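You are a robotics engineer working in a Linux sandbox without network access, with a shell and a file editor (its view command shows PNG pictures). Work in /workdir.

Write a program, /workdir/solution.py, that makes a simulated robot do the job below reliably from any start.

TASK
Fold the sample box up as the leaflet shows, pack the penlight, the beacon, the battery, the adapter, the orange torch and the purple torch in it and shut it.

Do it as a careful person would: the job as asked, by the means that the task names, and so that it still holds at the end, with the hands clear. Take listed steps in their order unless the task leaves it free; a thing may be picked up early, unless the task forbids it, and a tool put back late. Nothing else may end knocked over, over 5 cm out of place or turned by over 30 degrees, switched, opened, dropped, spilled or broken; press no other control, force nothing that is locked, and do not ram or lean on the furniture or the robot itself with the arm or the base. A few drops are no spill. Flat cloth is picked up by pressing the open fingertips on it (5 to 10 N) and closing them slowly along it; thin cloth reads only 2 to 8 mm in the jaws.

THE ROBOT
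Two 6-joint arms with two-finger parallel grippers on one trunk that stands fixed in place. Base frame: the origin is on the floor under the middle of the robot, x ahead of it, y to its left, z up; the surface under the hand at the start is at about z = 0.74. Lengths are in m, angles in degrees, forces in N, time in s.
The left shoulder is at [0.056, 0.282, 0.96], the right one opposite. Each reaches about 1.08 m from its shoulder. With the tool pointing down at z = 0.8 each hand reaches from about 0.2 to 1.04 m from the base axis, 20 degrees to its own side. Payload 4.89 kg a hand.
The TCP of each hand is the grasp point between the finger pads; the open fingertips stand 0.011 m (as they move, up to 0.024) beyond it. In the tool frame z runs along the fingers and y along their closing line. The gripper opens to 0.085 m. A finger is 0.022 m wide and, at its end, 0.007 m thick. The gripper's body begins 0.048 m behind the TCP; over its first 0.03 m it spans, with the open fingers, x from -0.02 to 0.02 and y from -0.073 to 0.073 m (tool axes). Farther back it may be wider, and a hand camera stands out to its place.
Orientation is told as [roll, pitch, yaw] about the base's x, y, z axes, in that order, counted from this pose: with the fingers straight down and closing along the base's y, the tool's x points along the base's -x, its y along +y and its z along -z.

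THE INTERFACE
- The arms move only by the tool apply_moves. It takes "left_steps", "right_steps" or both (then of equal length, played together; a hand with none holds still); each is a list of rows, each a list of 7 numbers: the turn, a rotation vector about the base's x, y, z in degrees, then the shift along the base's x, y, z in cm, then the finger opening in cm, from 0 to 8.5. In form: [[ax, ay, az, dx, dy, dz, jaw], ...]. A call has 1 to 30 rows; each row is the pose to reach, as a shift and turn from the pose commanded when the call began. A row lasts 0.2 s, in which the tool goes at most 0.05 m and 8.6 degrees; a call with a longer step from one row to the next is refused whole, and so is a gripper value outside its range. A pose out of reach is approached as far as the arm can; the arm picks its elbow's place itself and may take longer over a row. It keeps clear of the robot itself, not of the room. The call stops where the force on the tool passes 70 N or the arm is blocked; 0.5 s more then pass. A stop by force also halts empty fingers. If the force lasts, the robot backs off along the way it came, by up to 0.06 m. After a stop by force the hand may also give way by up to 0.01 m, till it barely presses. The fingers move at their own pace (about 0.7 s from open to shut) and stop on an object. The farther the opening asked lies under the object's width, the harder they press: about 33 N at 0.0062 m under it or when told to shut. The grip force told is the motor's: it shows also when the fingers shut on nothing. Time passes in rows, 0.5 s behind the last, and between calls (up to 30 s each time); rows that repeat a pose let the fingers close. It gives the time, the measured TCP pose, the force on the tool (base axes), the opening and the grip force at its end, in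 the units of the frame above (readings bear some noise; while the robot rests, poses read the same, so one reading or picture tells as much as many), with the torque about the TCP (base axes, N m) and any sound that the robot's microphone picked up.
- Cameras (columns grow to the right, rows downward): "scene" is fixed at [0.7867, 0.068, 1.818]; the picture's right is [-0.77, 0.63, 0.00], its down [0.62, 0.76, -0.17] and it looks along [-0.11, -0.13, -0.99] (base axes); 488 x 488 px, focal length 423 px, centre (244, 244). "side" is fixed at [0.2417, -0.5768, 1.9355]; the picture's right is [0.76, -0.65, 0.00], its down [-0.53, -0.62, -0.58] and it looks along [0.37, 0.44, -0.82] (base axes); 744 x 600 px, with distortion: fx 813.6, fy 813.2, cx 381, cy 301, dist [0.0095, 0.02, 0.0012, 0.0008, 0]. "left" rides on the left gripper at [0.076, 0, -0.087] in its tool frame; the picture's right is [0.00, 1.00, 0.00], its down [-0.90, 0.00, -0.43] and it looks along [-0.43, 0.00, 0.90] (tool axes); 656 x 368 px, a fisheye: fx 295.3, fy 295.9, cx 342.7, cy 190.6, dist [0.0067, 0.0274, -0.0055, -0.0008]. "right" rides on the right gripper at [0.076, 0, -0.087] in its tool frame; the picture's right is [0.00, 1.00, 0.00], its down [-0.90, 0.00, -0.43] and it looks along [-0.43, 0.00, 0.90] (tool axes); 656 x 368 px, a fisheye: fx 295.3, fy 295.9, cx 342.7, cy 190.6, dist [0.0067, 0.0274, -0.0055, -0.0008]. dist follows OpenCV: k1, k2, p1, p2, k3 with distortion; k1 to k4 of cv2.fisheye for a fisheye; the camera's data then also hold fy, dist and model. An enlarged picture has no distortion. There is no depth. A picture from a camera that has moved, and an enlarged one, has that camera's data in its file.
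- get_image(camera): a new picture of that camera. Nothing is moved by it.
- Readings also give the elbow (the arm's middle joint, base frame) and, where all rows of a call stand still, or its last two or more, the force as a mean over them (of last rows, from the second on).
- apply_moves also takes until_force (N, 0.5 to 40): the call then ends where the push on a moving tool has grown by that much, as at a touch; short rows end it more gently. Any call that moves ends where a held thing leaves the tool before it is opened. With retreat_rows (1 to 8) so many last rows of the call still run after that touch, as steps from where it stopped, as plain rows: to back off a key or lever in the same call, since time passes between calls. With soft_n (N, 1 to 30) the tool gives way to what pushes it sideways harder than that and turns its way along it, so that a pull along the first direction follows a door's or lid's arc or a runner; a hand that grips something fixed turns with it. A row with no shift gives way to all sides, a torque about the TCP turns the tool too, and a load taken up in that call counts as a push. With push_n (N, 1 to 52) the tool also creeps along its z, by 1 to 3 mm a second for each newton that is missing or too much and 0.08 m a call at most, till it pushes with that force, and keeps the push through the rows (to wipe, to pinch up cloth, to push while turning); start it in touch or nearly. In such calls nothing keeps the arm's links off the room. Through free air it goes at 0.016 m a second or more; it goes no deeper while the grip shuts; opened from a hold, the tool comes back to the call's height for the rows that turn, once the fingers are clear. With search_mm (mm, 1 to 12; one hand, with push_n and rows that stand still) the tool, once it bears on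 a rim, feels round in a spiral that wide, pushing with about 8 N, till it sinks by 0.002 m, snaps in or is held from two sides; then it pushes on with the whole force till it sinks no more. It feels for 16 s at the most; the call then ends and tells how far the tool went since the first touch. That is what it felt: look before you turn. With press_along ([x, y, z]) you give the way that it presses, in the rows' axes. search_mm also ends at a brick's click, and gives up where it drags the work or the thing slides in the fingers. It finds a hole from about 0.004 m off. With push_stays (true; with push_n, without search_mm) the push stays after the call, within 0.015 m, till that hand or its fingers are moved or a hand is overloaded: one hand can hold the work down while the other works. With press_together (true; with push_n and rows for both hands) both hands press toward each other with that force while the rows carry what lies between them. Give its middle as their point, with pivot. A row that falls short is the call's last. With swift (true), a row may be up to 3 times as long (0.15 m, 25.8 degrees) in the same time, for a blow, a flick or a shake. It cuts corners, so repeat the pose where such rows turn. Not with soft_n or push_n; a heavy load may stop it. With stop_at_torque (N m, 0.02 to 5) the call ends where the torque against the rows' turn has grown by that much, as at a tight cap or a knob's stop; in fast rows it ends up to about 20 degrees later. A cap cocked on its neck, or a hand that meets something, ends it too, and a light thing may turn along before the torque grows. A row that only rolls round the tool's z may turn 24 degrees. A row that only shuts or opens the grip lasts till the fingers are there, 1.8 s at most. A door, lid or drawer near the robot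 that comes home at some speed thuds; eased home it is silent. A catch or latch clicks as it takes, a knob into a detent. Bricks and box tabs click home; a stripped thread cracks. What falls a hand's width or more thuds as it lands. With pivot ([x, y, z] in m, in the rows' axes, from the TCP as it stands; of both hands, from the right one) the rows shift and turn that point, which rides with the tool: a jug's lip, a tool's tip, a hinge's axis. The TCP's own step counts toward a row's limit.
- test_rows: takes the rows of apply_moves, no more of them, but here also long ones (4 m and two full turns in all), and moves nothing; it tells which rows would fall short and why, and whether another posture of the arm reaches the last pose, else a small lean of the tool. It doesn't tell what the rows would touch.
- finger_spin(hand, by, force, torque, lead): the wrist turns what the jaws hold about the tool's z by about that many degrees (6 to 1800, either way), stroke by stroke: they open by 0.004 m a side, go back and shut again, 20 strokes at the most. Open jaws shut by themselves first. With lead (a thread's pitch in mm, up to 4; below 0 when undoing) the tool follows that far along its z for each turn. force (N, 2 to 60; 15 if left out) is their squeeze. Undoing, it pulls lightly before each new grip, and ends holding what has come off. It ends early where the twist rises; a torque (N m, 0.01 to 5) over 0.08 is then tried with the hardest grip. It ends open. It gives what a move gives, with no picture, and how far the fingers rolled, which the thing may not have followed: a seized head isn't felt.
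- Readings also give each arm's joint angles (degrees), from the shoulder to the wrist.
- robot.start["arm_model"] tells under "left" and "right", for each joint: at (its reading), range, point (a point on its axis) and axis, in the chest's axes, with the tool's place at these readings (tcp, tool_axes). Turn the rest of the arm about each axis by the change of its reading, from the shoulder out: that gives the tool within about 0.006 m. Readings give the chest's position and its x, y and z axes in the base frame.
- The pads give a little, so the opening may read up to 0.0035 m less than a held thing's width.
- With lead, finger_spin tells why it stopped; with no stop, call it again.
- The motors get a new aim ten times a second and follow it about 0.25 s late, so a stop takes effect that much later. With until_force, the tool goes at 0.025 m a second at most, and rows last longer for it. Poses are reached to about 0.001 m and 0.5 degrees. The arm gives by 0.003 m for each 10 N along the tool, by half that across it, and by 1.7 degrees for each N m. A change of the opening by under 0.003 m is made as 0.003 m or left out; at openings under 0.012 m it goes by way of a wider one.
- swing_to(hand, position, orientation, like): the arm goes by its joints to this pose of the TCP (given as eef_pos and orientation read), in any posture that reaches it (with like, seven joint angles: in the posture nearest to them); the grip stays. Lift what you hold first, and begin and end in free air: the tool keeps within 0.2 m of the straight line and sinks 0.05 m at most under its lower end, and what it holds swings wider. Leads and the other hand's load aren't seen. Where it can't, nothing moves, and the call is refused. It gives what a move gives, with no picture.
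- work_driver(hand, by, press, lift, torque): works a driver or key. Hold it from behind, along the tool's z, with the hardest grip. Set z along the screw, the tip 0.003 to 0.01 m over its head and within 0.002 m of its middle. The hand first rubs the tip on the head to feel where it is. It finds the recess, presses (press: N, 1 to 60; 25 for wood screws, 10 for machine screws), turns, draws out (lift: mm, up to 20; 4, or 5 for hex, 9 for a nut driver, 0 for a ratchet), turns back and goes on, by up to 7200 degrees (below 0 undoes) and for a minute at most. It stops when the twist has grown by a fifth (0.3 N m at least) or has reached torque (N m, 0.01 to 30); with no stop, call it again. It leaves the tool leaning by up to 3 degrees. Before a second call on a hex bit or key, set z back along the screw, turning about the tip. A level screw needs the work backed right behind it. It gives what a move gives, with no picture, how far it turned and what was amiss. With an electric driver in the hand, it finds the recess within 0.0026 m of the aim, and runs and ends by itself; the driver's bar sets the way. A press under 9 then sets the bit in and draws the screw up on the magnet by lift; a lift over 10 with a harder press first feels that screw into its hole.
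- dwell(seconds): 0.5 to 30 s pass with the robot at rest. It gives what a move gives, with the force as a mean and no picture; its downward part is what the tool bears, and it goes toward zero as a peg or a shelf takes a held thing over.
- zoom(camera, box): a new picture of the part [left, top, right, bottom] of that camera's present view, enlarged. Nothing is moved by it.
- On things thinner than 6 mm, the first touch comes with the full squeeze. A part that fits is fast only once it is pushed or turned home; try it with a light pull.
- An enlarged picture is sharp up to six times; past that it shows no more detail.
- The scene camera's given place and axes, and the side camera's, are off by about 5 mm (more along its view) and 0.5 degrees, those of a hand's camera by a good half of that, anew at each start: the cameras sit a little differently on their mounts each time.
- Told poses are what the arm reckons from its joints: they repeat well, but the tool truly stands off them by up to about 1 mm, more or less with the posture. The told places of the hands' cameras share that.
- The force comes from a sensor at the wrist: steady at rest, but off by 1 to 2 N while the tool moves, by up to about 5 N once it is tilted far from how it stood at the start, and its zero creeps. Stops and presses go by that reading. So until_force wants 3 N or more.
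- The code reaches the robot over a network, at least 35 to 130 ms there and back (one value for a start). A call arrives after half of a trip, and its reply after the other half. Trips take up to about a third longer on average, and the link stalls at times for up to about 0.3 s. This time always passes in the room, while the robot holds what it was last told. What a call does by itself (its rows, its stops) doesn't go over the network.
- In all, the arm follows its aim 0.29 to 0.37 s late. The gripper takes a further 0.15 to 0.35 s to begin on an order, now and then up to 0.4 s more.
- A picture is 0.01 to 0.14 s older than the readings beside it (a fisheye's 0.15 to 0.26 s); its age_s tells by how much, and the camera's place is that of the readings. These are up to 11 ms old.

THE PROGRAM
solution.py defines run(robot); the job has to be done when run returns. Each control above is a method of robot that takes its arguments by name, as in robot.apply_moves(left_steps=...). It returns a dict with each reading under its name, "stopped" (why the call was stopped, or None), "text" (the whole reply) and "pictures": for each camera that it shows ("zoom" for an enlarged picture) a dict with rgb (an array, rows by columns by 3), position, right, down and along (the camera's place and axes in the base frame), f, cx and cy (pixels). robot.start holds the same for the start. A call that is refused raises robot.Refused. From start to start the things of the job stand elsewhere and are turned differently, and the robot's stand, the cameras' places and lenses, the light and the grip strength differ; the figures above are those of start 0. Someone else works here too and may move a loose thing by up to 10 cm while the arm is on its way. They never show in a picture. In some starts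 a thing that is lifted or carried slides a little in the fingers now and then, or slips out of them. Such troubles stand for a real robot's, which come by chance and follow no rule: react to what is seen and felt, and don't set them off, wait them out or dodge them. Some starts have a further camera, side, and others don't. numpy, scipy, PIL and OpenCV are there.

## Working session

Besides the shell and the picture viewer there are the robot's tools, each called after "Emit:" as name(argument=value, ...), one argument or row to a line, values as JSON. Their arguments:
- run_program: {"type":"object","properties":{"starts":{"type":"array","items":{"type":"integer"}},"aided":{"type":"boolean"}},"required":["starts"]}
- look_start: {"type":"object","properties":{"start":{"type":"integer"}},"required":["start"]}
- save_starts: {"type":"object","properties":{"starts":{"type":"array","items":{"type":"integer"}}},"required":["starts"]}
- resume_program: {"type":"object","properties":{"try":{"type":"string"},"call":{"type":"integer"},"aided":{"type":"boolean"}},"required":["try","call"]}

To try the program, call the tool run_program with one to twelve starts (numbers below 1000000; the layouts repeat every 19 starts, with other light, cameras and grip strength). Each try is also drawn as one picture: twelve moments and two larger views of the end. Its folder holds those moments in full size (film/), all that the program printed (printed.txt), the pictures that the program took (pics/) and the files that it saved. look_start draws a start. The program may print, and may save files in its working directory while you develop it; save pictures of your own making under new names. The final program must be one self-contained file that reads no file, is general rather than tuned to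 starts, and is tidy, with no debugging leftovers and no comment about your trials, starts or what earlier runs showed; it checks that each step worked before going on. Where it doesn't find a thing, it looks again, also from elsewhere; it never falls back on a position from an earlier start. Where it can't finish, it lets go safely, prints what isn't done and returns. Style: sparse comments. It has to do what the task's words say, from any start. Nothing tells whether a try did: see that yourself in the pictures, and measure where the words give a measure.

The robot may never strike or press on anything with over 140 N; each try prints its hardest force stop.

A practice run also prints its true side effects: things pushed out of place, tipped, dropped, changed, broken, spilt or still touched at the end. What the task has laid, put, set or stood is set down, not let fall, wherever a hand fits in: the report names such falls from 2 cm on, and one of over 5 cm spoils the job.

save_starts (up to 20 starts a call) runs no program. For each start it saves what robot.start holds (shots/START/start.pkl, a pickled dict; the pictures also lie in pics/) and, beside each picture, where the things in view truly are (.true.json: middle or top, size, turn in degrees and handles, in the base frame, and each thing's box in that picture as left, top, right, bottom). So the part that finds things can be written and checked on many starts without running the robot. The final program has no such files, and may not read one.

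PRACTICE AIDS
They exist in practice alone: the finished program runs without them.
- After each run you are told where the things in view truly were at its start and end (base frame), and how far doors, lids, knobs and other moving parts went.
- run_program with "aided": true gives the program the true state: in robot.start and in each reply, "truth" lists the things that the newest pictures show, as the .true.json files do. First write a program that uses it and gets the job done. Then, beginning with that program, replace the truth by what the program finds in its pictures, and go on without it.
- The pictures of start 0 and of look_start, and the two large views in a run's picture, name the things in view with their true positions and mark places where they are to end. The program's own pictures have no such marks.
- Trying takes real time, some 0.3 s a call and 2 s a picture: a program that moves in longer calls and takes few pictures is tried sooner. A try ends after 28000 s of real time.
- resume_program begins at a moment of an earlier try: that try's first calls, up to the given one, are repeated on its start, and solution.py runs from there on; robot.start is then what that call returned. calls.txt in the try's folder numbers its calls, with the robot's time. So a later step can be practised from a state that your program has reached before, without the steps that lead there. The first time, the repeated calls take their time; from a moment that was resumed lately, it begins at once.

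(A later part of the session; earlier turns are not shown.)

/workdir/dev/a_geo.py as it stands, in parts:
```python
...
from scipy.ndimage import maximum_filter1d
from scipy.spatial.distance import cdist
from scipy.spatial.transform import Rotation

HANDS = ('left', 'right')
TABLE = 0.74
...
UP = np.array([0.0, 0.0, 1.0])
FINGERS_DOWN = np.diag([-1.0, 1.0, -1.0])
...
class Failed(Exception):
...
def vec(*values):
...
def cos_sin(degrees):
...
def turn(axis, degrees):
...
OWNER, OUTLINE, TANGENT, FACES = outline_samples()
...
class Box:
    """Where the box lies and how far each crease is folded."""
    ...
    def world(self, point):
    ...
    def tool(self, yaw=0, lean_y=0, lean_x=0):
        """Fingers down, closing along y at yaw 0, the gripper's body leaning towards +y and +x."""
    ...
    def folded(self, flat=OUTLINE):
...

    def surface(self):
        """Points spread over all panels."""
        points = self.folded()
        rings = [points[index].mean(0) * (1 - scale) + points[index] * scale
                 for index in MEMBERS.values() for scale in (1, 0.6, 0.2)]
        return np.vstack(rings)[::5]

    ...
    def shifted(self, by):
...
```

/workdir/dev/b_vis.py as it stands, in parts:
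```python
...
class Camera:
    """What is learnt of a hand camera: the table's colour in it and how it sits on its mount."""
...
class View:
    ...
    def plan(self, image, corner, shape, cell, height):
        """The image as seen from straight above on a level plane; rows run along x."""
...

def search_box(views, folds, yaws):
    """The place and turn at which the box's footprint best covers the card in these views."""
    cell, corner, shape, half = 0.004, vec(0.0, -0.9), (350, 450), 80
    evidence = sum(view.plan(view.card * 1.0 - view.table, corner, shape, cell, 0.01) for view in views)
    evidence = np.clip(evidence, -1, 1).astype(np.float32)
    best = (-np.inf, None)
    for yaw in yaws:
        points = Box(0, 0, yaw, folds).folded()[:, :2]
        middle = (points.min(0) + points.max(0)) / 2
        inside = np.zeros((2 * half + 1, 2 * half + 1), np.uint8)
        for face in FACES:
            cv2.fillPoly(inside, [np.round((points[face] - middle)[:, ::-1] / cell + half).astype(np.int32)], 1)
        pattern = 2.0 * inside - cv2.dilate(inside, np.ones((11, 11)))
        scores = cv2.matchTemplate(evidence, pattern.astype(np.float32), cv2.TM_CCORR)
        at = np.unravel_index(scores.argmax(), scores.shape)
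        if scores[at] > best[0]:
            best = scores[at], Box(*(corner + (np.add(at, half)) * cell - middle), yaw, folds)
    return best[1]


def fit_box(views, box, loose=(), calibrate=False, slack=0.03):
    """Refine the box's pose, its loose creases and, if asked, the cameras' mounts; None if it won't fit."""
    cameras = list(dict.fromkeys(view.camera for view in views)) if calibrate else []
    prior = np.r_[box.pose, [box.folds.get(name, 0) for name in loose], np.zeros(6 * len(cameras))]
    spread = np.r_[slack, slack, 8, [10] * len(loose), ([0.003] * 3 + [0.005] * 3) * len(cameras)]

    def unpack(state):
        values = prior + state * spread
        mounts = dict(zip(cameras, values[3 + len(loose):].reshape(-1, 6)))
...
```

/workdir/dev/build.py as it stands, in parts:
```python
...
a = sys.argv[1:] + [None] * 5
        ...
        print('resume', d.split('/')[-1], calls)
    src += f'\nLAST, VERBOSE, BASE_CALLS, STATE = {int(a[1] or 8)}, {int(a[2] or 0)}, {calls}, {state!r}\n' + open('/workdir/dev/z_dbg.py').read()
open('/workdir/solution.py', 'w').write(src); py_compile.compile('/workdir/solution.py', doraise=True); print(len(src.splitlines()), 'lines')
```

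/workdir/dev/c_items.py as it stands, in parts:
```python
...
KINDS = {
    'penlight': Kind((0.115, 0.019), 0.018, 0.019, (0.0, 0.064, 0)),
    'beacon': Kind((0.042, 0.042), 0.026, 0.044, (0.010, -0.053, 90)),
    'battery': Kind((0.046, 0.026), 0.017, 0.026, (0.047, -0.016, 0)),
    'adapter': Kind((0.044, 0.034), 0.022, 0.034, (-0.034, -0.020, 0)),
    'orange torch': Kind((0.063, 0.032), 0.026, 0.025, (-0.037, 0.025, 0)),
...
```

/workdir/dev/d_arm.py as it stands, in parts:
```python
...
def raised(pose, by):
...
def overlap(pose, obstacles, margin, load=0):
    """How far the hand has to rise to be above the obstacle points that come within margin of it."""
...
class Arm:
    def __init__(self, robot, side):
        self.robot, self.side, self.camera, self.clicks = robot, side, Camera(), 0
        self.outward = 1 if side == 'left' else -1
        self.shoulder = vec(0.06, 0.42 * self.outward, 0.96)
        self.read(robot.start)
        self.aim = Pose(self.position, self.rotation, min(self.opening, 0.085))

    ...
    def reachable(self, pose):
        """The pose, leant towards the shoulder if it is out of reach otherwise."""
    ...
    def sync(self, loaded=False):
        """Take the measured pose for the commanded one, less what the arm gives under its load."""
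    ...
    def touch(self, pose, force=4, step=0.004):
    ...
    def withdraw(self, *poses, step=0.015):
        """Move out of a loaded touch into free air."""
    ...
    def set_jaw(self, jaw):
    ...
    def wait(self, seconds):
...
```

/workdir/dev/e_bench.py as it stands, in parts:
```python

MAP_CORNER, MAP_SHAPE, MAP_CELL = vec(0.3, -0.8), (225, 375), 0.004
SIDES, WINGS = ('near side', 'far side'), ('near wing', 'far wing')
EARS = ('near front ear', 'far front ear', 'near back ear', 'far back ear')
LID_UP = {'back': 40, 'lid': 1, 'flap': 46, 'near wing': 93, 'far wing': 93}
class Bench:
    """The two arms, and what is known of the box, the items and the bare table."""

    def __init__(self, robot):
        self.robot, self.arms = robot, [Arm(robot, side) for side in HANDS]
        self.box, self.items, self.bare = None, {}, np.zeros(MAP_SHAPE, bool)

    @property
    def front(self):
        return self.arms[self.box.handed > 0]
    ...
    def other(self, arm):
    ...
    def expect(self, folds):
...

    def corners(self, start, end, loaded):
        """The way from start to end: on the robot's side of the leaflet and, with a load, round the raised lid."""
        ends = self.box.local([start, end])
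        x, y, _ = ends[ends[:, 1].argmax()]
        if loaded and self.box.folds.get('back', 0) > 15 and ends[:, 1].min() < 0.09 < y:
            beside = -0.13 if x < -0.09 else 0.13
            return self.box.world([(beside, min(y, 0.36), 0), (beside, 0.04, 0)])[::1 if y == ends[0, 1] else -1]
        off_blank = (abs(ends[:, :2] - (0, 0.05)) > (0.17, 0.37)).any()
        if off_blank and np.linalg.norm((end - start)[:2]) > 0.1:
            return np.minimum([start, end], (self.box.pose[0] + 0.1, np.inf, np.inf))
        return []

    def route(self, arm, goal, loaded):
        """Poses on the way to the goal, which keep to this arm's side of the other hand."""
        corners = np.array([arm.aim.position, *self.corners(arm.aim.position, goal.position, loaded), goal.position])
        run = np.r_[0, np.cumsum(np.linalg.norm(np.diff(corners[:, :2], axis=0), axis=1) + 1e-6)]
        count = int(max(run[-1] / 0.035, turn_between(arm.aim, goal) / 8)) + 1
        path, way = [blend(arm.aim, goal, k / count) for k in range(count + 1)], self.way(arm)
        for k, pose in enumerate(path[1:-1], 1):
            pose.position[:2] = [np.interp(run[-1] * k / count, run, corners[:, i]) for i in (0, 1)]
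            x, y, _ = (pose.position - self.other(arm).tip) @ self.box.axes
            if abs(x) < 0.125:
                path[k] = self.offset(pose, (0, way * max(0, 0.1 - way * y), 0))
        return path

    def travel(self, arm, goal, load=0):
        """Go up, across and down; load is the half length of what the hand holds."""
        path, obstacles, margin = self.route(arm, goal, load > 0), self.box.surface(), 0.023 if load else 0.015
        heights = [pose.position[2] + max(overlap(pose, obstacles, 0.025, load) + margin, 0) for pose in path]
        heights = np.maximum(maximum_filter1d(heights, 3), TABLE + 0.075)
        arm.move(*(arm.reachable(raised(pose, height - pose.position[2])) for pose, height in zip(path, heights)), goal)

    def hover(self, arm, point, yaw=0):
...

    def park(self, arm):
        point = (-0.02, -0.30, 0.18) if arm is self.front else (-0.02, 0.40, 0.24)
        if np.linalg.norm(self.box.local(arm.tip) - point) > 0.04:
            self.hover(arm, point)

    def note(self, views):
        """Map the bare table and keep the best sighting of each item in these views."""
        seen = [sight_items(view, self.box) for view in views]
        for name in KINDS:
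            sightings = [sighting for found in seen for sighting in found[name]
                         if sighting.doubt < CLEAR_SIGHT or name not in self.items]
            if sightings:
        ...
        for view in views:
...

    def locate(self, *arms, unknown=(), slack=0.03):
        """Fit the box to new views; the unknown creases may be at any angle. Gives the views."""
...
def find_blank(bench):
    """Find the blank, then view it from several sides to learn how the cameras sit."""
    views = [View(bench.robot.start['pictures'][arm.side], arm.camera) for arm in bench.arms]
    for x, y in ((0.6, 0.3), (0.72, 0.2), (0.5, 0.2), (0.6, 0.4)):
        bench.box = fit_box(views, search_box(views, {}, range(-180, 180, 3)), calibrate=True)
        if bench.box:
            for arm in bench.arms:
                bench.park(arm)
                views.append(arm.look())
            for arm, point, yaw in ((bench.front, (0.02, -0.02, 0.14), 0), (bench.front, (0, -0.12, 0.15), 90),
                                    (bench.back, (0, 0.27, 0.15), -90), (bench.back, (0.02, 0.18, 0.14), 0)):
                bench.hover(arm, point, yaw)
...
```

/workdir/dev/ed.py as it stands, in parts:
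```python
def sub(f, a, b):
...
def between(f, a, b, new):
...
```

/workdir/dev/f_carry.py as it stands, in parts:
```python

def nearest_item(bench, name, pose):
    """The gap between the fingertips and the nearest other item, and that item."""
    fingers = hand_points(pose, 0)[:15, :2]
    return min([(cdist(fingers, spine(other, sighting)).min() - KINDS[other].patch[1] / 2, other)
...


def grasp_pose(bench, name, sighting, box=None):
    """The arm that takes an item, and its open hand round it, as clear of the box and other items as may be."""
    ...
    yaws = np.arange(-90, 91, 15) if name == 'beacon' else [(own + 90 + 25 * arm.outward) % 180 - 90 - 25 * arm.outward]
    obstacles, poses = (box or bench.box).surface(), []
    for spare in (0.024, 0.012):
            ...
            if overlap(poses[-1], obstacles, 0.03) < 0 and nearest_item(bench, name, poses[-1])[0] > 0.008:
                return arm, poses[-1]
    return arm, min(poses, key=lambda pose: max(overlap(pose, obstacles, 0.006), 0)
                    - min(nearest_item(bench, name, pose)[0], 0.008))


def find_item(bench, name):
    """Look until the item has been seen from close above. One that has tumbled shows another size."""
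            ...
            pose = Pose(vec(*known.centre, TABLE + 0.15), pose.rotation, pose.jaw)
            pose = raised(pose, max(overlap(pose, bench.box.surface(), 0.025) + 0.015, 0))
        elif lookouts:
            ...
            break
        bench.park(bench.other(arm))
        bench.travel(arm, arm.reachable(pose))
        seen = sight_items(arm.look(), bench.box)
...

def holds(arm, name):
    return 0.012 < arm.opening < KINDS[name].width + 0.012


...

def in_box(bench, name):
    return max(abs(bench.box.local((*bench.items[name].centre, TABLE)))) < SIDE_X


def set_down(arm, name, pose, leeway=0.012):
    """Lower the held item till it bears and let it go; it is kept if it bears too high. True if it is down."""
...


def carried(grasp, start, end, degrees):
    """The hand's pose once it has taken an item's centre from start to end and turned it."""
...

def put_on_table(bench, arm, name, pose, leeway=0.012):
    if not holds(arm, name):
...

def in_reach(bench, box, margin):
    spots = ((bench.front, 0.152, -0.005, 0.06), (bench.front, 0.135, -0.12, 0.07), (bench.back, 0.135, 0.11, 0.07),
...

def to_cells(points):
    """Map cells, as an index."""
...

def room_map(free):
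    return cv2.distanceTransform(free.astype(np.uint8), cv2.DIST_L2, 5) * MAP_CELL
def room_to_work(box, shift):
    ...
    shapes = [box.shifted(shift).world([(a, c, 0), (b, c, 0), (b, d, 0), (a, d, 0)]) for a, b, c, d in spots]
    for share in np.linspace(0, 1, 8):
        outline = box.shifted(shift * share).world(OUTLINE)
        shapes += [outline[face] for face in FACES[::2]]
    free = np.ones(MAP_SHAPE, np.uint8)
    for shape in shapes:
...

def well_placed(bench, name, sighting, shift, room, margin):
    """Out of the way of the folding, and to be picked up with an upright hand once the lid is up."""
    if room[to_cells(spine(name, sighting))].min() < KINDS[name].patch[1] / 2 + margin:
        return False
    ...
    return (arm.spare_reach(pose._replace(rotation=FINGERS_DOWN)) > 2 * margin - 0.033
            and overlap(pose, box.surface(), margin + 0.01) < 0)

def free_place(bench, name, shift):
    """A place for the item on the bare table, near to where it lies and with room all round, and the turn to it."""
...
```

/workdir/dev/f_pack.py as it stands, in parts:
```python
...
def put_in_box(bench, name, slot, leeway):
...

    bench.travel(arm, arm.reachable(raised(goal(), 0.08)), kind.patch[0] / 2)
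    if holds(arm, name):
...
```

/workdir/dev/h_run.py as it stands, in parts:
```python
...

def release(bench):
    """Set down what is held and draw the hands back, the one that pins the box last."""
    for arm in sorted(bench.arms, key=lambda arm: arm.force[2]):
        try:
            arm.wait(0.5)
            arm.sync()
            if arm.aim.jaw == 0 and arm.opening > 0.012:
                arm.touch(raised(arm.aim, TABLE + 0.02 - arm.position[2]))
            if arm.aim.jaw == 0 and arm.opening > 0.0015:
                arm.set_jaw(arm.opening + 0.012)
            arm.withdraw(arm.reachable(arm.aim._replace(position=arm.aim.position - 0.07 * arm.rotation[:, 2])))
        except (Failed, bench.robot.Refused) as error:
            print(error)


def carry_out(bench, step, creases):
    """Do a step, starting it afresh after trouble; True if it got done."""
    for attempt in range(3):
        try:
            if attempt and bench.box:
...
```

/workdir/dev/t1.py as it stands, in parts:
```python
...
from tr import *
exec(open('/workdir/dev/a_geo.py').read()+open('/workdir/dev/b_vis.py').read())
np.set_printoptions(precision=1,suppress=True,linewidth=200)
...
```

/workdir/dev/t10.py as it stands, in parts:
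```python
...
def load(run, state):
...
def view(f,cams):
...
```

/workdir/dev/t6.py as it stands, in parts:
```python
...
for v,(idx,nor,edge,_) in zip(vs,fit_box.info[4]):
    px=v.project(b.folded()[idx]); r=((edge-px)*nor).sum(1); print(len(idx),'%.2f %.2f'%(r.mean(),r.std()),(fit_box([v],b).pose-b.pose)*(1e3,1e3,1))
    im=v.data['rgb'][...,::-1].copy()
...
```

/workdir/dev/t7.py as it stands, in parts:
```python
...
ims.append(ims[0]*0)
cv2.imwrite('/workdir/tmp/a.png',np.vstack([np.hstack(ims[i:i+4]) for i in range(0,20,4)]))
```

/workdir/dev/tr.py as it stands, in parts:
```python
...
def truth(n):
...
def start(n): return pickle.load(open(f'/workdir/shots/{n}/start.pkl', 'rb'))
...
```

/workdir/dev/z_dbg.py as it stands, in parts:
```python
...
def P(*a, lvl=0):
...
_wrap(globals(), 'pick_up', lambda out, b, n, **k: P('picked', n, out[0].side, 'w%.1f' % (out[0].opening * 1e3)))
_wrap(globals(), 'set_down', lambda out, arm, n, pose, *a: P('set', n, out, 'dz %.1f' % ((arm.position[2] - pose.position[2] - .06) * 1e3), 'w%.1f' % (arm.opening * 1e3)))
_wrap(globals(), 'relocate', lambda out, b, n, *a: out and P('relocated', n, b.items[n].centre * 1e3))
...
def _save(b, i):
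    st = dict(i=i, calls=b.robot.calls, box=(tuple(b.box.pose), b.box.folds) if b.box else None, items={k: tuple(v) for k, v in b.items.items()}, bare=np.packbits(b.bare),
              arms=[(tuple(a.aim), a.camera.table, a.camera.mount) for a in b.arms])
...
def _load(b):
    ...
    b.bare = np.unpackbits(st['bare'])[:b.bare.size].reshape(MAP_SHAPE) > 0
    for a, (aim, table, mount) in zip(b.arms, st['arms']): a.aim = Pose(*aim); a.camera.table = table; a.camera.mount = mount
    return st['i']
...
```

```bash
cd /workdir/dev; cat tr.py; cat t10.py; cat t12.py; python3 - <<'E'
import json,glob
for f in sorted(glob.glob('/workdir/shots/8/pics/*.true.json')):
    d=json.load(open(f)); d=d if isinstance(d,list) else d.get('things',d)
    print(f,[t['name'] for t in d][:40])
    for t in d:
        if 'leaf' in t['name'] or 'carton' in t['name']: print(t)
E
```

```text
import json, glob, pickle, numpy as np
def truth(n):
    T = {}
    for f in sorted(glob.glob(f'/workdir/shots/{n}/pics/*.true.json')):
        t = json.load(open(f)); t = t if isinstance(t, list) else t.get('things', t)
        for x in t:
            k = x['name'].replace('sample box ', '')
            if k == 'torch':
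                k = 'torch' if 'torch' not in T or T['torch']['centre'] == x['centre'] else 'torch2'
            T[k] = x
    c = np.array(T['sample box']['centre']); yaw = T['sample box']['yaw']
    ys = {'lid flap': .334, 'lid': .227, 'back wall': .116, 'sample box': 0, 'front wall': -.116, 'inner wall': -.17}
    ks = sorted((k for k in ys if k in T), key=ys.get)
    if ys[ks[-1]] - ys[ks[0]] > .15:
        d = np.array(T[ks[-1]]['centre']) - np.array(T[ks[0]]['centre']); yaw = np.degrees(np.arctan2(d[1], d[0])) - 90
    T['pose'] = (c[0], c[1], yaw)
    return T
def start(n): return pickle.load(open(f'/workdir/shots/{n}/start.pkl', 'rb'))
def pic(f):
    import cv2
    d = json.load(open(f[:-4] + '.json')); d['rgb'] = cv2.imread(f)[..., ::-1].copy(); return d
def pics(run, pat='*'):
    return [(f.split('/')[-1][:-4], pic(f)) for f in sorted(glob.glob(f'/workdir/runs/{run}*/pics/{pat}.png')) if 'left' in f or 'right' in f]
def load(*mods):
    return ''.join(open(f'/workdir/dev/{f}.py').read() for f in mods or ('a_geo', 'b_vis', 'c_items', 'd_arm'))
import sys, glob, json, pickle; sys.path.insert(0,'/workdir')
import solution; solution.P=lambda *a,**k:None
from solution import *
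def load(run, state):
    st=pickle.load(open(f'/workdir/runs/{run}/state{state}.pkl','rb')); cams={}
    for h,(aim,t,m) in zip(HANDS,st['arms']): c=cams[h]=Camera(); c.table,c.mount=t,m
    return st,cams
def view(f,cams):
    d=json.load(open(f[:-4]+'.json')); d['rgb']=cv2.imread(f)[...,::-1].copy()
    return View(d,cams[f[:-4].split('_')[-1]])
if __name__=='__main__':
    run=sys.argv[1]; st,cams=load(run,7); p=np.array([*map(float,sys.argv[2:4]),TABLE+0.02]); lo,hi=map(int,sys.argv[4:6]); ims=[]
    for f in sorted(glob.glob(f'/workdir/runs/{run}/pics/*t.png')):
        n=int(f.split('/')[-1][:3])
        if not lo<=n<=hi: continue
        v=view(f,cams); px=v.project(p[None])[0]
        if not(20<px[0]<636 and 20<px[1]<348): continue
        c=v.colour[int(px[1]),int(px[0])]; s=sight_items(v)['adapter']
        print(f.split('/')[-1], px.round(), np.round(c*100), v.data['rgb'][int(px[1]),int(px[0])], [(np.round(x.centre*1e3),round(x.doubt*1e3,1)) for x in s], 'table', np.round(np.median(v.colour[v.table],0)*100))
from t10 import *
import time, tr
class R: pass
for run in sorted(glob.glob('/workdir/runs/052*')+glob.glob('/workdir/runs/049_start12')+glob.glob('/workdir/runs/049_start3')):
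    run = run.split('/')[-1]; n = int(run.split('start')[1]); st, cams = load(run, 1)
    r = R(); r.start = tr.start(n); b = Bench(r); b.box = Box(*st['box'][0], {}); b.items = {k: Sighting(*v) for k, v in st['items'].items()}; b.bare = np.unpackbits(st['bare'])[:b.bare.size].reshape(MAP_SHAPE) > 0
    shift = plan_slide(b); room = room_to_work(b.box, shift); out = []
    for name, s in b.items.items():
        if not well_placed(b, name, s, shift, room, 0.008):
            t = time.process_time(); p = free_place(b, name, shift); out.append(f"{name[:3]} {np.round(s.centre*1e3)}->{p and (np.round(p[0].centre*1e3), p[1])} {time.process_time()-t:.1f}s")
            if p: b.items[name] = p[0]
    print(n, shift * 1e3, *out)
/workdir/shots/8/pics/000_left.true.json ['sample box', 'penlight', 'sample box inside', 'beacon', 'battery', 'adapter', 'torch', 'torch', 'sample box lid flap', 'sample box lid', 'sample box right lid wing', 'sample box left lid wing', 'sample box inner wall', 'sample box right front ear', 'sample box wall top', 'sample box back wall']
/workdir/shots/8/pics/000_right.true.json ['sample box', 'penlight', 'sample box inside', 'beacon', 'battery', 'adapter', 'torch', 'torch', 'sample box lid flap', 'sample box lid', 'sample box right lid wing', 'sample box left lid wing', 'sample box inner wall', 'sample box right front ear', 'sample box wall top', 'sample box back wall']
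/workdir/shots/8/pics/000_scene.true.json ['sample box', 'penlight', 'sample box inside', 'beacon', 'battery', 'adapter', 'torch', 'torch', 'sample box lid flap', 'sample box lid', 'sample box right lid wing', 'sample box left lid wing', 'sample box inner wall', 'sample box right front ear', 'sample box wall top', 'sample box back wall']
/workdir/shots/8/pics/000_side.true.json ['sample box', 'penlight', 'sample box inside', 'beacon', 'battery', 'adapter', 'torch', 'torch', 'sample box lid flap', 'sample box lid', 'sample box right lid wing', 'sample box left lid wing', 'sample box inner wall', 'sample box right front ear', 'sample box wall top', 'sample box back wall']
```

View /workdir/runs/054_start8/film/10_641s.png

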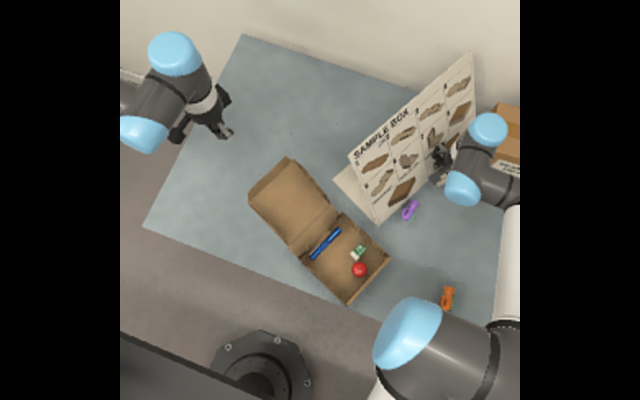

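```bash
cd /workdir/dev; cat > t13.py <<'E'
from t10 import *
ims=[]
for n in range(19):
    run = sorted(glob.glob(f'/workdir/runs/05[24]_start{n}')+glob.glob(f'/workdir/runs/049_start{n}')+glob.glob(f'/workdir/runs/04[4-8]_start{n}'))
    run=[r for r in run if glob.glob(r+'/state1.pkl')]
    if not run: print('none',n); continue
    st,cams=load(run[-1].split('/')[-1],1)
    bare=np.unpackbits(st['bare'])[:225*375].reshape(MAP_SHAPE)
    im=np.dstack([bare*200]*3).astype(np.uint8); box=Box(*st['box'][0],{})
    for face in FACES[::2]: cv2.polylines(im,[np.c_[to_cells(box.world(OUTLINE)[face])[::-1]]],True,(0,120,255))
    for k,v in st['items'].items(): cv2.circle(im,tuple(int(c) for c in to_cells(v[0])[::-1]),4,(0,0,255),-1)
    im=im[::-1,::-1].copy(); cv2.putText(im,str(n),(5,20),0,0.7,(0,255,0),2); ims.append(im)
ims+= [ims[0]*0]*(-len(ims)%4)
cv2.imwrite('/workdir/tmp/a.png',np.vstack([np.hstack(ims[i:i+4]) for i in range(0,len(ims),4)]))
E
python3 t13.py
```

```text
none 1
```

View /workdir/tmp/a.png

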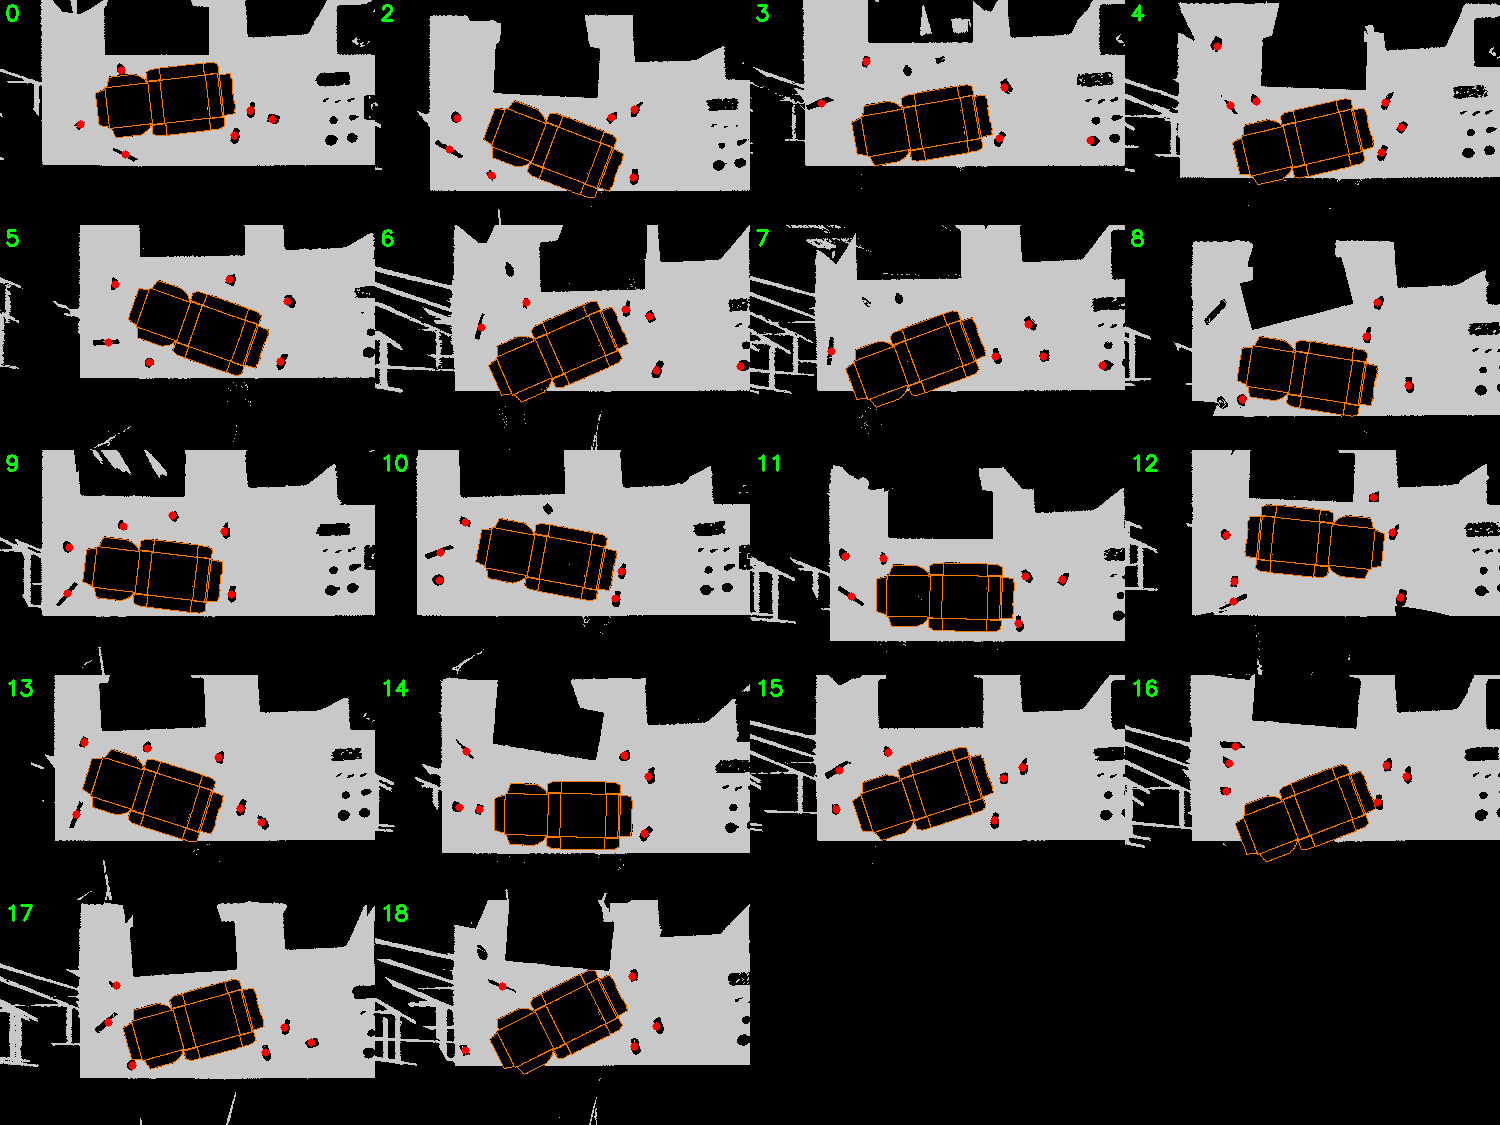

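```bash
cd /workdir/dev; cat ed.py; cp -r /workdir/dev /workdir/dev_bak_054; python3 - <<'E'
from ed import *
# ---- geometry: Frame, map
between('a_geo.py', 'class Box:\n', '    def tool(self', '''class Frame:
    """Axes on the table; x points away from the robot, whichever way y does."""

    def __init__(self, x, y, yaw):
        c, s = cos_sin(yaw)
        self.pose, self.origin, self.handed = vec(x, y, yaw), vec(x, y, TABLE), 1 if c > 0 else -1
        self.axes = np.array([(c * self.handed, s * self.handed, 0), (-s, c, 0), UP]).T

    def world(self, point):
        return self.origin + np.asarray(point, float) @ self.axes.T

    def local(self, point):
        return (np.asarray(point, float) - self.origin) @ self.axes


class Box(Frame):
    """Where the box lies and how far each crease is folded."""

    def __init__(self, x, y, yaw, folds):
        super().__init__(x, y, yaw)
        self.folds = dict(folds)

''')
E
sed -n 95,135p a_geo.py
```

```text
def sub(f, a, b):
    s = open(f).read(); assert s.count(a) == 1, (f, a, s.count(a)); open(f, 'w').write(s.replace(a, b))
def between(f, a, b, new):
    s = open(f).read(); i = s.index(a); j = s.index(b, i) if b else len(s); open(f, 'w').write(s[:i] + new + s[j:])
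                count = int(np.linalg.norm(b - a) / 0.004) + 1
                points += [a + (b - a) * k / count for k in range(count)]
                tangents += [(b - a) / np.linalg.norm(b - a)] * count
            names += [name] * (len(points) - first)
            faces.append(slice(first, len(points)))
    return np.array(names), np.array(points), np.array(tangents), faces


OWNER, OUTLINE, TANGENT, FACES = outline_samples()
MEMBERS = {name: np.flatnonzero(OWNER == name) for name in PANELS}


class Frame:
    """Axes on the table; x points away from the robot, whichever way y does."""

    def __init__(self, x, y, yaw):
        c, s = cos_sin(yaw)
        self.pose, self.origin, self.handed = vec(x, y, yaw), vec(x, y, TABLE), 1 if c > 0 else -1
        self.axes = np.array([(c * self.handed, s * self.handed, 0), (-s, c, 0), UP]).T

    def world(self, point):
        return self.origin + np.asarray(point, float) @ self.axes.T

    def local(self, point):
        return (np.asarray(point, float) - self.origin) @ self.axes


class Box(Frame):
    """Where the box lies and how far each crease is folded."""

    def __init__(self, x, y, yaw, folds):
        super().__init__(x, y, yaw)
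        self.folds = dict(folds)

    def tool(self, yaw=0, lean_y=0, lean_x=0):
        """Fingers down, closing along y at yaw 0, the gripper's body leaning towards +y and +x."""
        rotation = turn((0, 1, 0), lean_x) @ turn((1, 0, 0), -lean_y) @ turn(UP, yaw)
        return self.axes @ rotation @ FINGERS_DOWN @ np.diag([1, self.handed, 1])

    def folded(self, flat=OUTLINE):
        points = np.empty_like(flat)
```

```bash
cd /workdir/dev; python3 - <<'E'
from ed import *
sub('a_geo.py', '''    def tool(self, yaw=0, lean_y=0, lean_x=0):
        """Fingers down, closing along y at yaw 0, the gripper's body leaning towards +y and +x."""
        rotation = turn((0, 1, 0), lean_x) @ turn((1, 0, 0), -lean_y) @ turn(UP, yaw)
        return self.axes @ rotation @ FINGERS_DOWN @ np.diag([1, self.handed, 1])
''', '''    def tool(self, yaw=0, lean_y=0):
        """Fingers down, closing along y at yaw 0, the gripper's body leaning towards +y."""
        rotation = turn((1, 0, 0), -lean_y) @ turn(UP, yaw)
        return self.axes @ rotation @ FINGERS_DOWN @ np.diag([1, self.handed, 1])
''')
sub('a_geo.py', '''    def surface(self):
        """Points spread over all panels."""''', '''    def polygons(self):
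        points = self.folded()
        return [points[face] for face in FACES]

    def surface(self):
        """Points spread over all panels."""''')
open('a_geo.py', 'a').write('''

class Leaflet(Frame):
    """The leaflet leans back from its foot, whose middle is the origin."""
    HALF, SLOPE, HEIGHT = 0.21, 2.0, 0.27

    def surface(self):
        z, y = np.meshgrid(np.linspace(0, self.HEIGHT, 10), np.linspace(-self.HALF, self.HALF, 22))
        return self.world(np.c_[z.ravel() / self.SLOPE, y.ravel(), z.ravel()])


MAP_CORNER, MAP_SHAPE, MAP_CELL = vec(0.3, -0.8), (225, 375), 0.004


def to_cells(points):
    """Cells of the table's map, as an index."""
    cells = np.round((np.asarray(points)[..., :2] - MAP_CORNER) / MAP_CELL).astype(np.int32)
    return tuple(np.clip(cells, 0, np.subtract(MAP_SHAPE, 1)).T)


def cover(polygons):
    covered = np.zeros(MAP_SHAPE, np.uint8)
    for polygon in polygons:
        cv2.fillPoly(covered, [np.c_[to_cells(polygon)[::-1]]], 1)
    return covered > 0
''')
between('b_vis.py', 'def search_box(', 'def fit_box(', '''def best_cover(evidence, polygons, yaws):
    """The place and turn at which the polygons best cover the evidence on a map, and end where it does."""
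    middle = MAP_CORNER + 100 * MAP_CELL

    def best_at(yaw):
        inside = cover(polygon[:, :2] @ turn(UP, -yaw)[:2, :2] + middle for polygon in polygons)[:201, :201]
        pattern = 2.0 * inside - cv2.dilate(inside.astype(np.uint8), np.ones((11, 11)))
        scores = cv2.filter2D(evidence.astype(np.float32), -1, pattern, borderType=cv2.BORDER_CONSTANT)
        return scores.max(), *MAP_CORNER + MAP_CELL * vec(*np.unravel_index(scores.argmax(), MAP_SHAPE)), yaw

    return max(map(best_at, yaws))[1:]


def search_box(views, folds, yaws):
    evidence = sum(view.plan(view.card * 1.0 - view.table, MAP_CORNER, MAP_SHAPE, MAP_CELL, 0.01) for view in views)
    return Box(*best_cover(np.clip(evidence, -1, 1), Box(0, 0, 0, folds).polygons(), yaws), folds)


def search_leaflet(bare, box):
    """The leaflet's foot, where it hides the table beyond the blank."""
    evidence = np.where(bare | cover(box.polygons()), -1, 1)
    evidence[:to_cells(box.origin)[0]] = -1
    foot = np.array([(0, -1), (0, 1), (0.3, 1), (0.3, -1)]) * Leaflet.HALF
    return Leaflet(*best_cover(evidence, [foot], range(-30, 31, 2)))


''')
sub('e_bench.py', "MAP_CORNER, MAP_SHAPE, MAP_CELL = vec(0.3, -0.8), (225, 375), 0.004\n", "")
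between('f_carry.py', 'def to_cells(', 'def room_map(', '')
between('f_carry.py', '''    for share in np.linspace(0, 1, 8):
        outline''', '\n\ndef well_placed', '''    for share in np.linspace(0, 1, 8):
        shapes += box.shifted(shift * share).polygons()
    return room_map(~cover(shapes))
''')
E
python3 build.py dev 8 1; cat > t13.py <<'E'
from t10 import *
import time, tr
ims=[]
for n in range(19):
    run = sorted(glob.glob(f'/workdir/runs/05[24]_start{n}')+glob.glob(f'/workdir/runs/04?_start{n}'))
    run=[r for r in run if glob.glob(r+'/state1.pkl')]
    if not run: print('none',n); continue
    st,cams=load(run[-1].split('/')[-1],1)
    bare=np.unpackbits(st['bare'])[:225*375].reshape(MAP_SHAPE)
    im=np.dstack([bare*200]*3).astype(np.uint8); box=Box(*st['box'][0],{})
    t=time.process_time(); l=search_leaflet(bare>0,box); t1=time.process_time()
    s=tr.start(n); vs=[View(s['pictures'][h],Camera()) for h in HANDS]; b=search_box(vs,{},range(-180,180,3)); 
    print(n, np.round(l.pose*(1e3,1e3,1)), np.round(box.local(l.world([(0,-.21,0),(0,.21,0)]))[:,:2]*1e3).ravel(), np.round((b.pose-box.pose)*(1e3,1e3,1)), '%.2f %.2f'%(t1-t,time.process_time()-t1))
    for face in FACES[::2]: cv2.polylines(im,[np.c_[to_cells(box.world(OUTLINE)[face])[::-1]]],True,(0,120,255))
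    cv2.polylines(im,[np.c_[to_cells(l.world([(0,-.21,0),(0,.21,0),(.135,.21,0),(.135,-.21,0)]))[::-1]]],True,(0,255,0))
    im=im[::-1,::-1].copy(); cv2.putText(im,str(n),(5,20),0,0.7,(0,255,0),2); ims.append(im[:200,:300])
ims+= [ims[0]*0]*(-len(ims)%5)
cv2.imwrite('/workdir/tmp/a.png',np.vstack([np.hstack(ims[i:i+5]) for i in range(0,len(ims),5)]))
E
python3 t13.py
```

```text
1520 lines
0 [980.  72.   0.] [ 167. -116.  215.  302.] [-5. -2. -1.] 0.19 0.74
none 1
2 [816.  16.  -2.] [254. -15. 118. 382.] [-5.  1. -0.] 0.16 0.76
3 [1028.   16.    0.] [ 296. -180.  369.  234.] [-1. -0. -1.] 0.15 0.75
4 [848. -56.  -2.] [ 151. -215.  261.  190.] [-0. -1.  2.] 0.16 0.78
5 [1076.  -72.    0.] [331.  -3. 192. 393.] [-1.  1.  1.] 0.15 0.76
6 [ 936. -172.    2.] [  95. -343.  250.   48.] [-7. -2.  0.] 0.15 0.73
7 [984.  64.   0.] [ 243. -205.  389.  189.] [-5. -6.  1.] 0.15 0.73
8 [832. -12.  14.] [311. -59. 146. 328.] [-5.  1.  0.] 0.15 0.72
9 [1016.  168.    0.] [326. -12. 276. 405.] [-1. -0.  1.] 0.15 0.73
10 [1016.  148.    2.] [268.  53. 176. 463.] [-6.  0. -1.] 0.16 0.73
11 [844. -64.   0.] [ 238. -107.  228.  313.] [-1.  2.  1.] 0.15 0.73
12 [1000.   -4.   -2.] [ 182.  214.  154. -205.] [-5. -1. -0.] 0.15 0.73
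13 [984.  84.   2.] [323. -42. 182. 354.] [-4. -4. -0.] 0.15 0.72
14 [892.  24. -10.] [220. -45. 286. 370.] [-0. -2.  1.] 0.16 0.74
15 [988. -24.   0.] [ 181. -235.  312.  164.] [-3. -0. -0.] 0.16 0.76
16 [1000.  -20.   -4.] [ 248. -238.  425.  142.] [-1.  0. -0.] 0.15 0.76
17 [908. -44.   4.] [ 171. -153.  255.  259.] [-5. -4. -1.] 0.16 0.75
18 [936. -32.  -6.] [  94. -199.  321.  155.] [-5.  2.  0.] 0.16 0.75
```

View /workdir/tmp/a.png

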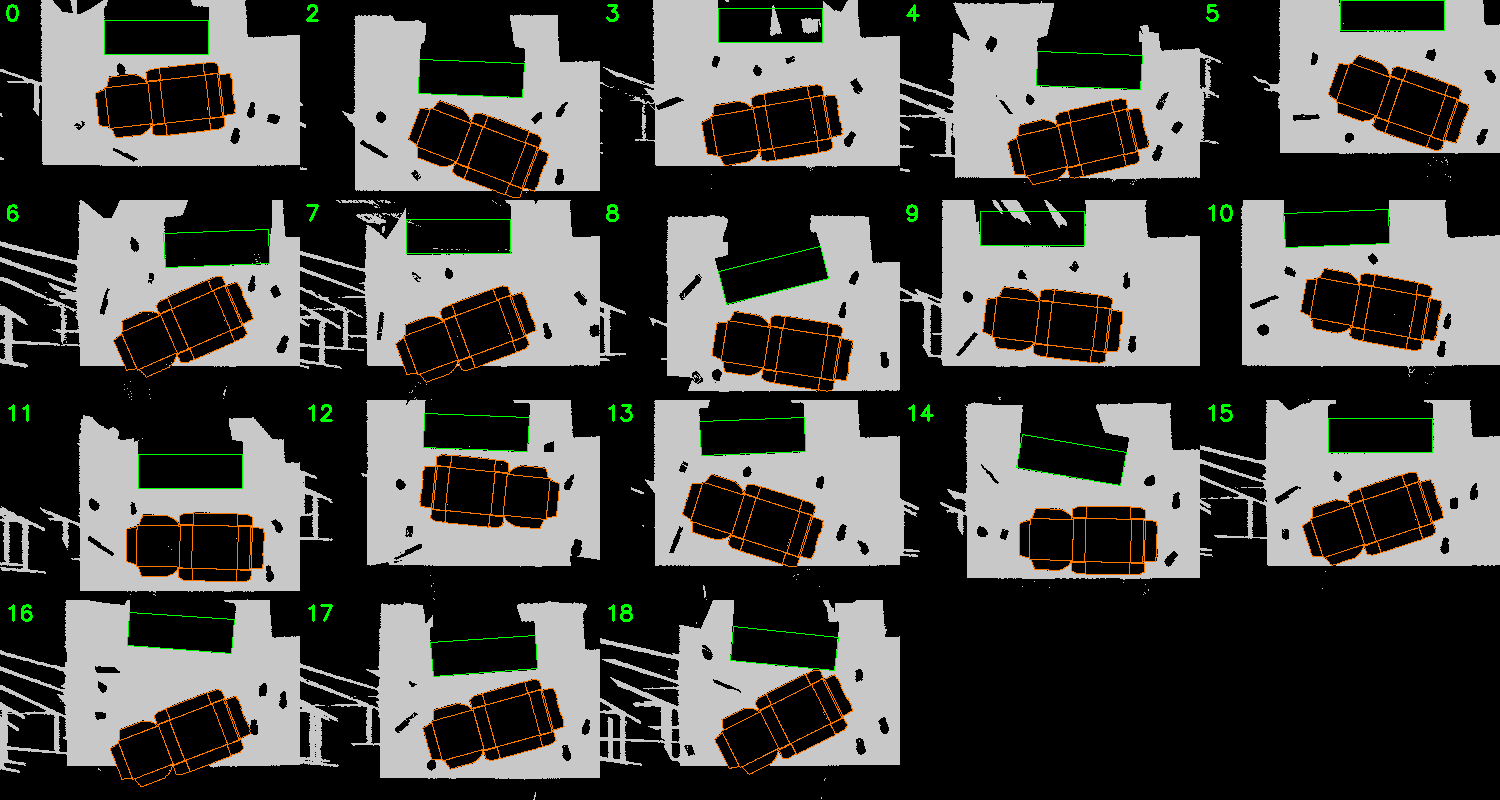

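```bash
cd /workdir/dev; python3 - <<'E'
from ed import *
sub('a_geo.py', "from scipy.spatial.distance import cdist\n", "from scipy.sparse.csgraph import shortest_path\nfrom scipy.spatial.distance import cdist\n")
sub('e_bench.py', '''        self.box, self.items, self.bare = None, {}, np.zeros(MAP_SHAPE, bool)
''', '''        self.box, self.leaflet, self.items, self.bare = None, None, {}, np.zeros(MAP_SHAPE, bool)
''')
sub('e_bench.py', "what is known of the box, the items and the bare table", "what is known of the box, the leaflet, the items and the bare table")
between('e_bench.py', '    def corners(self', '        run = np.r_', '''    def obstacles(self, box=None):
        return np.vstack([thing.surface() for thing in (box or self.box, self.leaflet) if thing])

    def corners(self, start, end, loaded):
        """The way from start to end, clear of the leaflet and, with a load, round the raised lid."""
        if not self.leaflet:
            return np.array([start, end])
        ahead, aside = -0.035, Leaflet.HALF + 0.11
        exits = [(ahead, y, 0) for y in (-aside, aside, *self.leaflet.local([start, end])[:, 1])]
        round_lid = [(x, y, 0) for x in (-0.13, 0.13) for y in (0.04, 0.36)]
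        nodes = np.vstack([start, end, self.leaflet.world(exits), self.box.world(round_lid)]) * (1, 1, 0)
        lines = np.linspace(nodes[:, None], nodes[None], 30)
        x, y, _ = self.leaflet.local(lines).T
        toll = 1 + 1000 * np.minimum(x - ahead, aside - abs(y)).clip(0)
        if loaded and self.box.folds.get('back', 0) > 15:
            toll += 4 * (abs(self.box.local(lines)[..., :2] - (0, 0.2)) < (0.125, 0.155)).all(-1).T
        _, before = shortest_path(toll.mean(-1) * cdist(nodes, nodes) + 0.005, indices=1, return_predecessors=True)
        order = [0]
        while order[-1] != 1:
            order.append(before[order[-1]])
        return nodes[order]

    def route(self, arm, goal, loaded):
        """Poses on the way to the goal, which keep to this arm's side of the other hand."""
        corners = self.corners(arm.aim.position, goal.position, loaded)
''')
sub('e_bench.py', "self.route(arm, goal, load > 0), self.box.surface(), 0.023", "self.route(arm, goal, load > 0), self.obstacles(), 0.023")
between('e_bench.py', '    def park(self', '    def note(', '''    def park(self, arm, clear_of=None):
        way = self.way(arm)
        out, height = (0.30, 0.18) if arm is self.front else (0.40, 0.24)
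        if clear_of:
            out = max(out, way * self.box.local(clear_of.position)[1] + 0.33)
        if np.linalg.norm(self.box.local(arm.tip) - (-0.02, way * out, height)) > 0.04:
            self.hover(arm, (-0.02, way * out, height))

''')
sub('e_bench.py', '''        if bench.box:
            return bench.note(views)
''', '''        if bench.box:
            bench.note(views)
            bench.leaflet = search_leaflet(bench.bare, bench.box)
            return
''')
sub('f_carry.py', "obstacles, poses = (box or bench.box).surface(), []", "obstacles, poses = bench.obstacles(box), []")
sub('f_carry.py', "max(overlap(pose, bench.box.surface(), 0.025) + 0.015, 0))", "max(overlap(pose, bench.obstacles(), 0.025) + 0.015, 0))")
sub('f_carry.py', "and overlap(pose, box.surface(), margin + 0.01) < 0)", "and overlap(pose, bench.obstacles(box), margin + 0.01) < 0)")
sub('f_carry.py', '''        bench.park(bench.other(arm))
        bench.travel(arm, arm.reachable(pose))''', '''        bench.park(bench.other(arm), pose)
        bench.travel(arm, arm.reachable(pose))''')
sub('f_carry.py', '''        bench.park(bench.other(arm))
        bench.travel(arm, arm.reachable(raised(pose, 0.03)))''', '''        bench.park(bench.other(arm), pose)
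        bench.travel(arm, arm.reachable(raised(pose, 0.03)))''')
# held item is remembered by the arm
sub('d_arm.py', "self.robot, self.side, self.camera, self.clicks = robot, side, Camera(), 0", "self.robot, self.side, self.camera, self.clicks, self.load = robot, side, Camera(), 0, None")
between('f_carry.py', 'def holds(', 'def in_box(', '''def holds(arm):
    """Whether the item that was picked up is still in the jaws."""
    if arm.load and not 0.012 < arm.opening < KINDS[arm.load.name].width + 0.012:
        arm.load = None
    return arm.load is not None


def pick_up(bench, name, rearrange=True):
    """Gives the arm that holds the item and its pose at the grasp."""
    for _ in range(4):
        arm, pose = grasp_pose(bench, name, find_item(bench, name))
        gap, neighbour = nearest_item(bench, name, pose)
        if rearrange and gap < 0.002 and not in_box(bench, neighbour) and relocate(bench, neighbour):
            rearrange = False
            continue
        bench.park(bench.other(arm), pose)
        bench.travel(arm, arm.reachable(raised(pose, 0.03)))
        if not arm.touch(pose, 6) or arm.position[2] < pose.position[2] + 0.005:
            arm.set_jaw(0)
            arm.load = Load(name, arm.aim)
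            if holds(arm):
                return arm, arm.aim
            arm.set_jaw(pose.jaw)
        arm.withdraw(arm.reachable(raised(arm.aim, 0.05)))
    raise Failed(f'the {name} could not be picked up')


''')
between('f_carry.py', 'def set_down(', 'def carried(', '''def set_down(arm, pose, leeway):
    """Lower the held item till it bears and let it go; it is kept if it bears too high. True if it is down."""
    for force in (4, 10):
        if holds(arm) and arm.position[2] > pose.position[2] + 0.004:
            arm.touch(raised(pose, -0.001), force)
    down = holds(arm) and arm.position[2] < pose.position[2] + leeway
    if down:
        arm.set_jaw(arm.opening + 0.009)
        arm.load = None
    arm.withdraw(arm.reachable(raised(arm.aim, 0.06)), step=0.025)
    return down


''')
between('f_carry.py', 'def put_on_table(', 'def in_reach(', '''def carry(bench, arm, pose):
    """Bring the held item to this pose; True if it is still held there."""
    if holds(arm):
        bench.park(bench.other(arm), pose)
        bench.travel(arm, arm.reachable(pose), KINDS[arm.load.name].patch[0] / 2)
    return holds(arm)


def put_back(bench, arm):
    if holds(arm) and carry(bench, arm, raised(arm.load.grasp, 0.03)):
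        set_down(arm, arm.load.grasp, leeway=np.inf)


def relocate(bench, name, shift=np.zeros(2)):
    """Move an item to where it is out of the way; False if there is no such place."""
    if not free_place(bench, name, shift):
        return False
    arm, grasp = pick_up(bench, name, rearrange=False)
    place, degrees = free_place(bench, name, shift) or (bench.items[name], 0)
    goal = carried(grasp, bench.items[name].centre, place.centre, degrees)
    if carry(bench, arm, raised(goal, 0.03)) and set_down(arm, goal, 0.012):
        bench.items[name] = place
    put_back(bench, arm)
    return True


''')
sub('f_carry.py', "\n\ndef nearest_item(", "\n\nLoad = namedtuple('Load', 'name grasp')\n\n\ndef nearest_item(")
between('f_pack.py', "    bench.travel(arm, arm.reachable(raised(goal(), 0.08))", "    return arm\n", '''    if carry(bench, arm, raised(goal(), 0.08)):
        bench.locate(*bench.arms)
        if carry(bench, arm, raised(goal(), 0.03)) and set_down(arm, goal(), leeway):
            bench.items[name] = bench.items[name]._replace(centre=goal().position[:2])
        put_back(bench, arm)
''')
between('h_run.py', 'def release(', 'def carry_out(', '''def release(bench):
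    """Put back what is held and draw the hands back, the one that pins the box last."""
    for arm in sorted(bench.arms, key=lambda arm: arm.force[2]):
        try:
            arm.wait(0.5)
            arm.sync()
            if arm.aim.jaw == 0 and arm.opening > 0.0015 and not holds(arm):
                arm.set_jaw(arm.opening + 0.012)
            arm.withdraw(arm.reachable(arm.aim._replace(position=arm.aim.position - 0.07 * arm.rotation[:, 2])))
        except (Failed, bench.robot.Refused) as error:
            print(f'Trouble: {error}')
    for arm in bench.arms:
        try:
            put_back(bench, arm)
        except (Failed, bench.robot.Refused) as error:
            print(f'Trouble: {error}')


''')
sub('z_dbg.py', "lambda out, arm, n, pose, *a: P('set', n, out,", "lambda out, arm, pose, *a, **k: P('set', 'it', out,")
sub('z_dbg.py', "bare=np.packbits(b.bare),", "bare=np.packbits(b.bare), leaflet=b.leaflet and tuple(b.leaflet.pose),")
sub('z_dbg.py', "    for a, (aim, table, mount) in zip(b.arms, st['arms'])", "    b.leaflet = Leaflet(*st['leaflet']) if st.get('leaflet') else search_leaflet(b.bare, b.box)\n    for a, (aim, table, mount) in zip(b.arms, st['arms'])")
E
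python3 build.py dev 8 1; grep -n "lean_x\|put_on_table" *.py | grep -v "^e[0-9]\|prim\|lib"; cat > t14.py <<'E'
from t10 import *
import time, tr
class R: pass
ims=[]
for n in (8,2,14,18,12,4,13,6):
    run = sorted(glob.glob(f'/workdir/runs/05[24]_start{n}'))[-1].split('/')[-1]; st, cams = load(run, 1)
    r = R(); r.start = tr.start(n); b = Bench(r); b.box = Box(*st['box'][0], {}); b.bare = np.unpackbits(st['bare'])[:b.bare.size].reshape(MAP_SHAPE) > 0
    b.leaflet = search_leaflet(b.bare, b.box); b.expect(LID_UP)
    im=cv2.resize(np.dstack([b.bare*200]*3).astype(np.uint8),None,fx=2,fy=2)
    px=lambda p: np.c_[to_cells(p)[::-1]]*2
    for p in b.box.polygons(): cv2.polylines(im,[px(p)],True,(0,120,255))
    T=tr.truth(n)
    for k in ('penlight','beacon','battery','adapter','torch','torch2'):
        t=time.process_time(); c=b.corners(vec(*T[k]['centre']), b.box.world((0,0.064 if k=='penlight' else -0.02,0.08)), True); t=time.process_time()-t
        cv2.polylines(im,[px(c)],False,(0,0,255),1)
        c=b.corners(b.box.world((-0.02,0.4 if b.box.local(T[k]['centre'])[1]>0 else -0.3,0.24)), vec(*T[k]['centre']), False); cv2.polylines(im,[px(c)],False,(255,0,0),1)
    ims.append(im[::-1,::-1][50:410,100:550])
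print(t)
cv2.imwrite('/workdir/tmp/a.png',np.vstack([np.hstack(ims[i:i+4]) for i in range(0,len(ims),4)]))
E
python3 t14.py
```

```text
1551 lines
0.0005595999999998824
```

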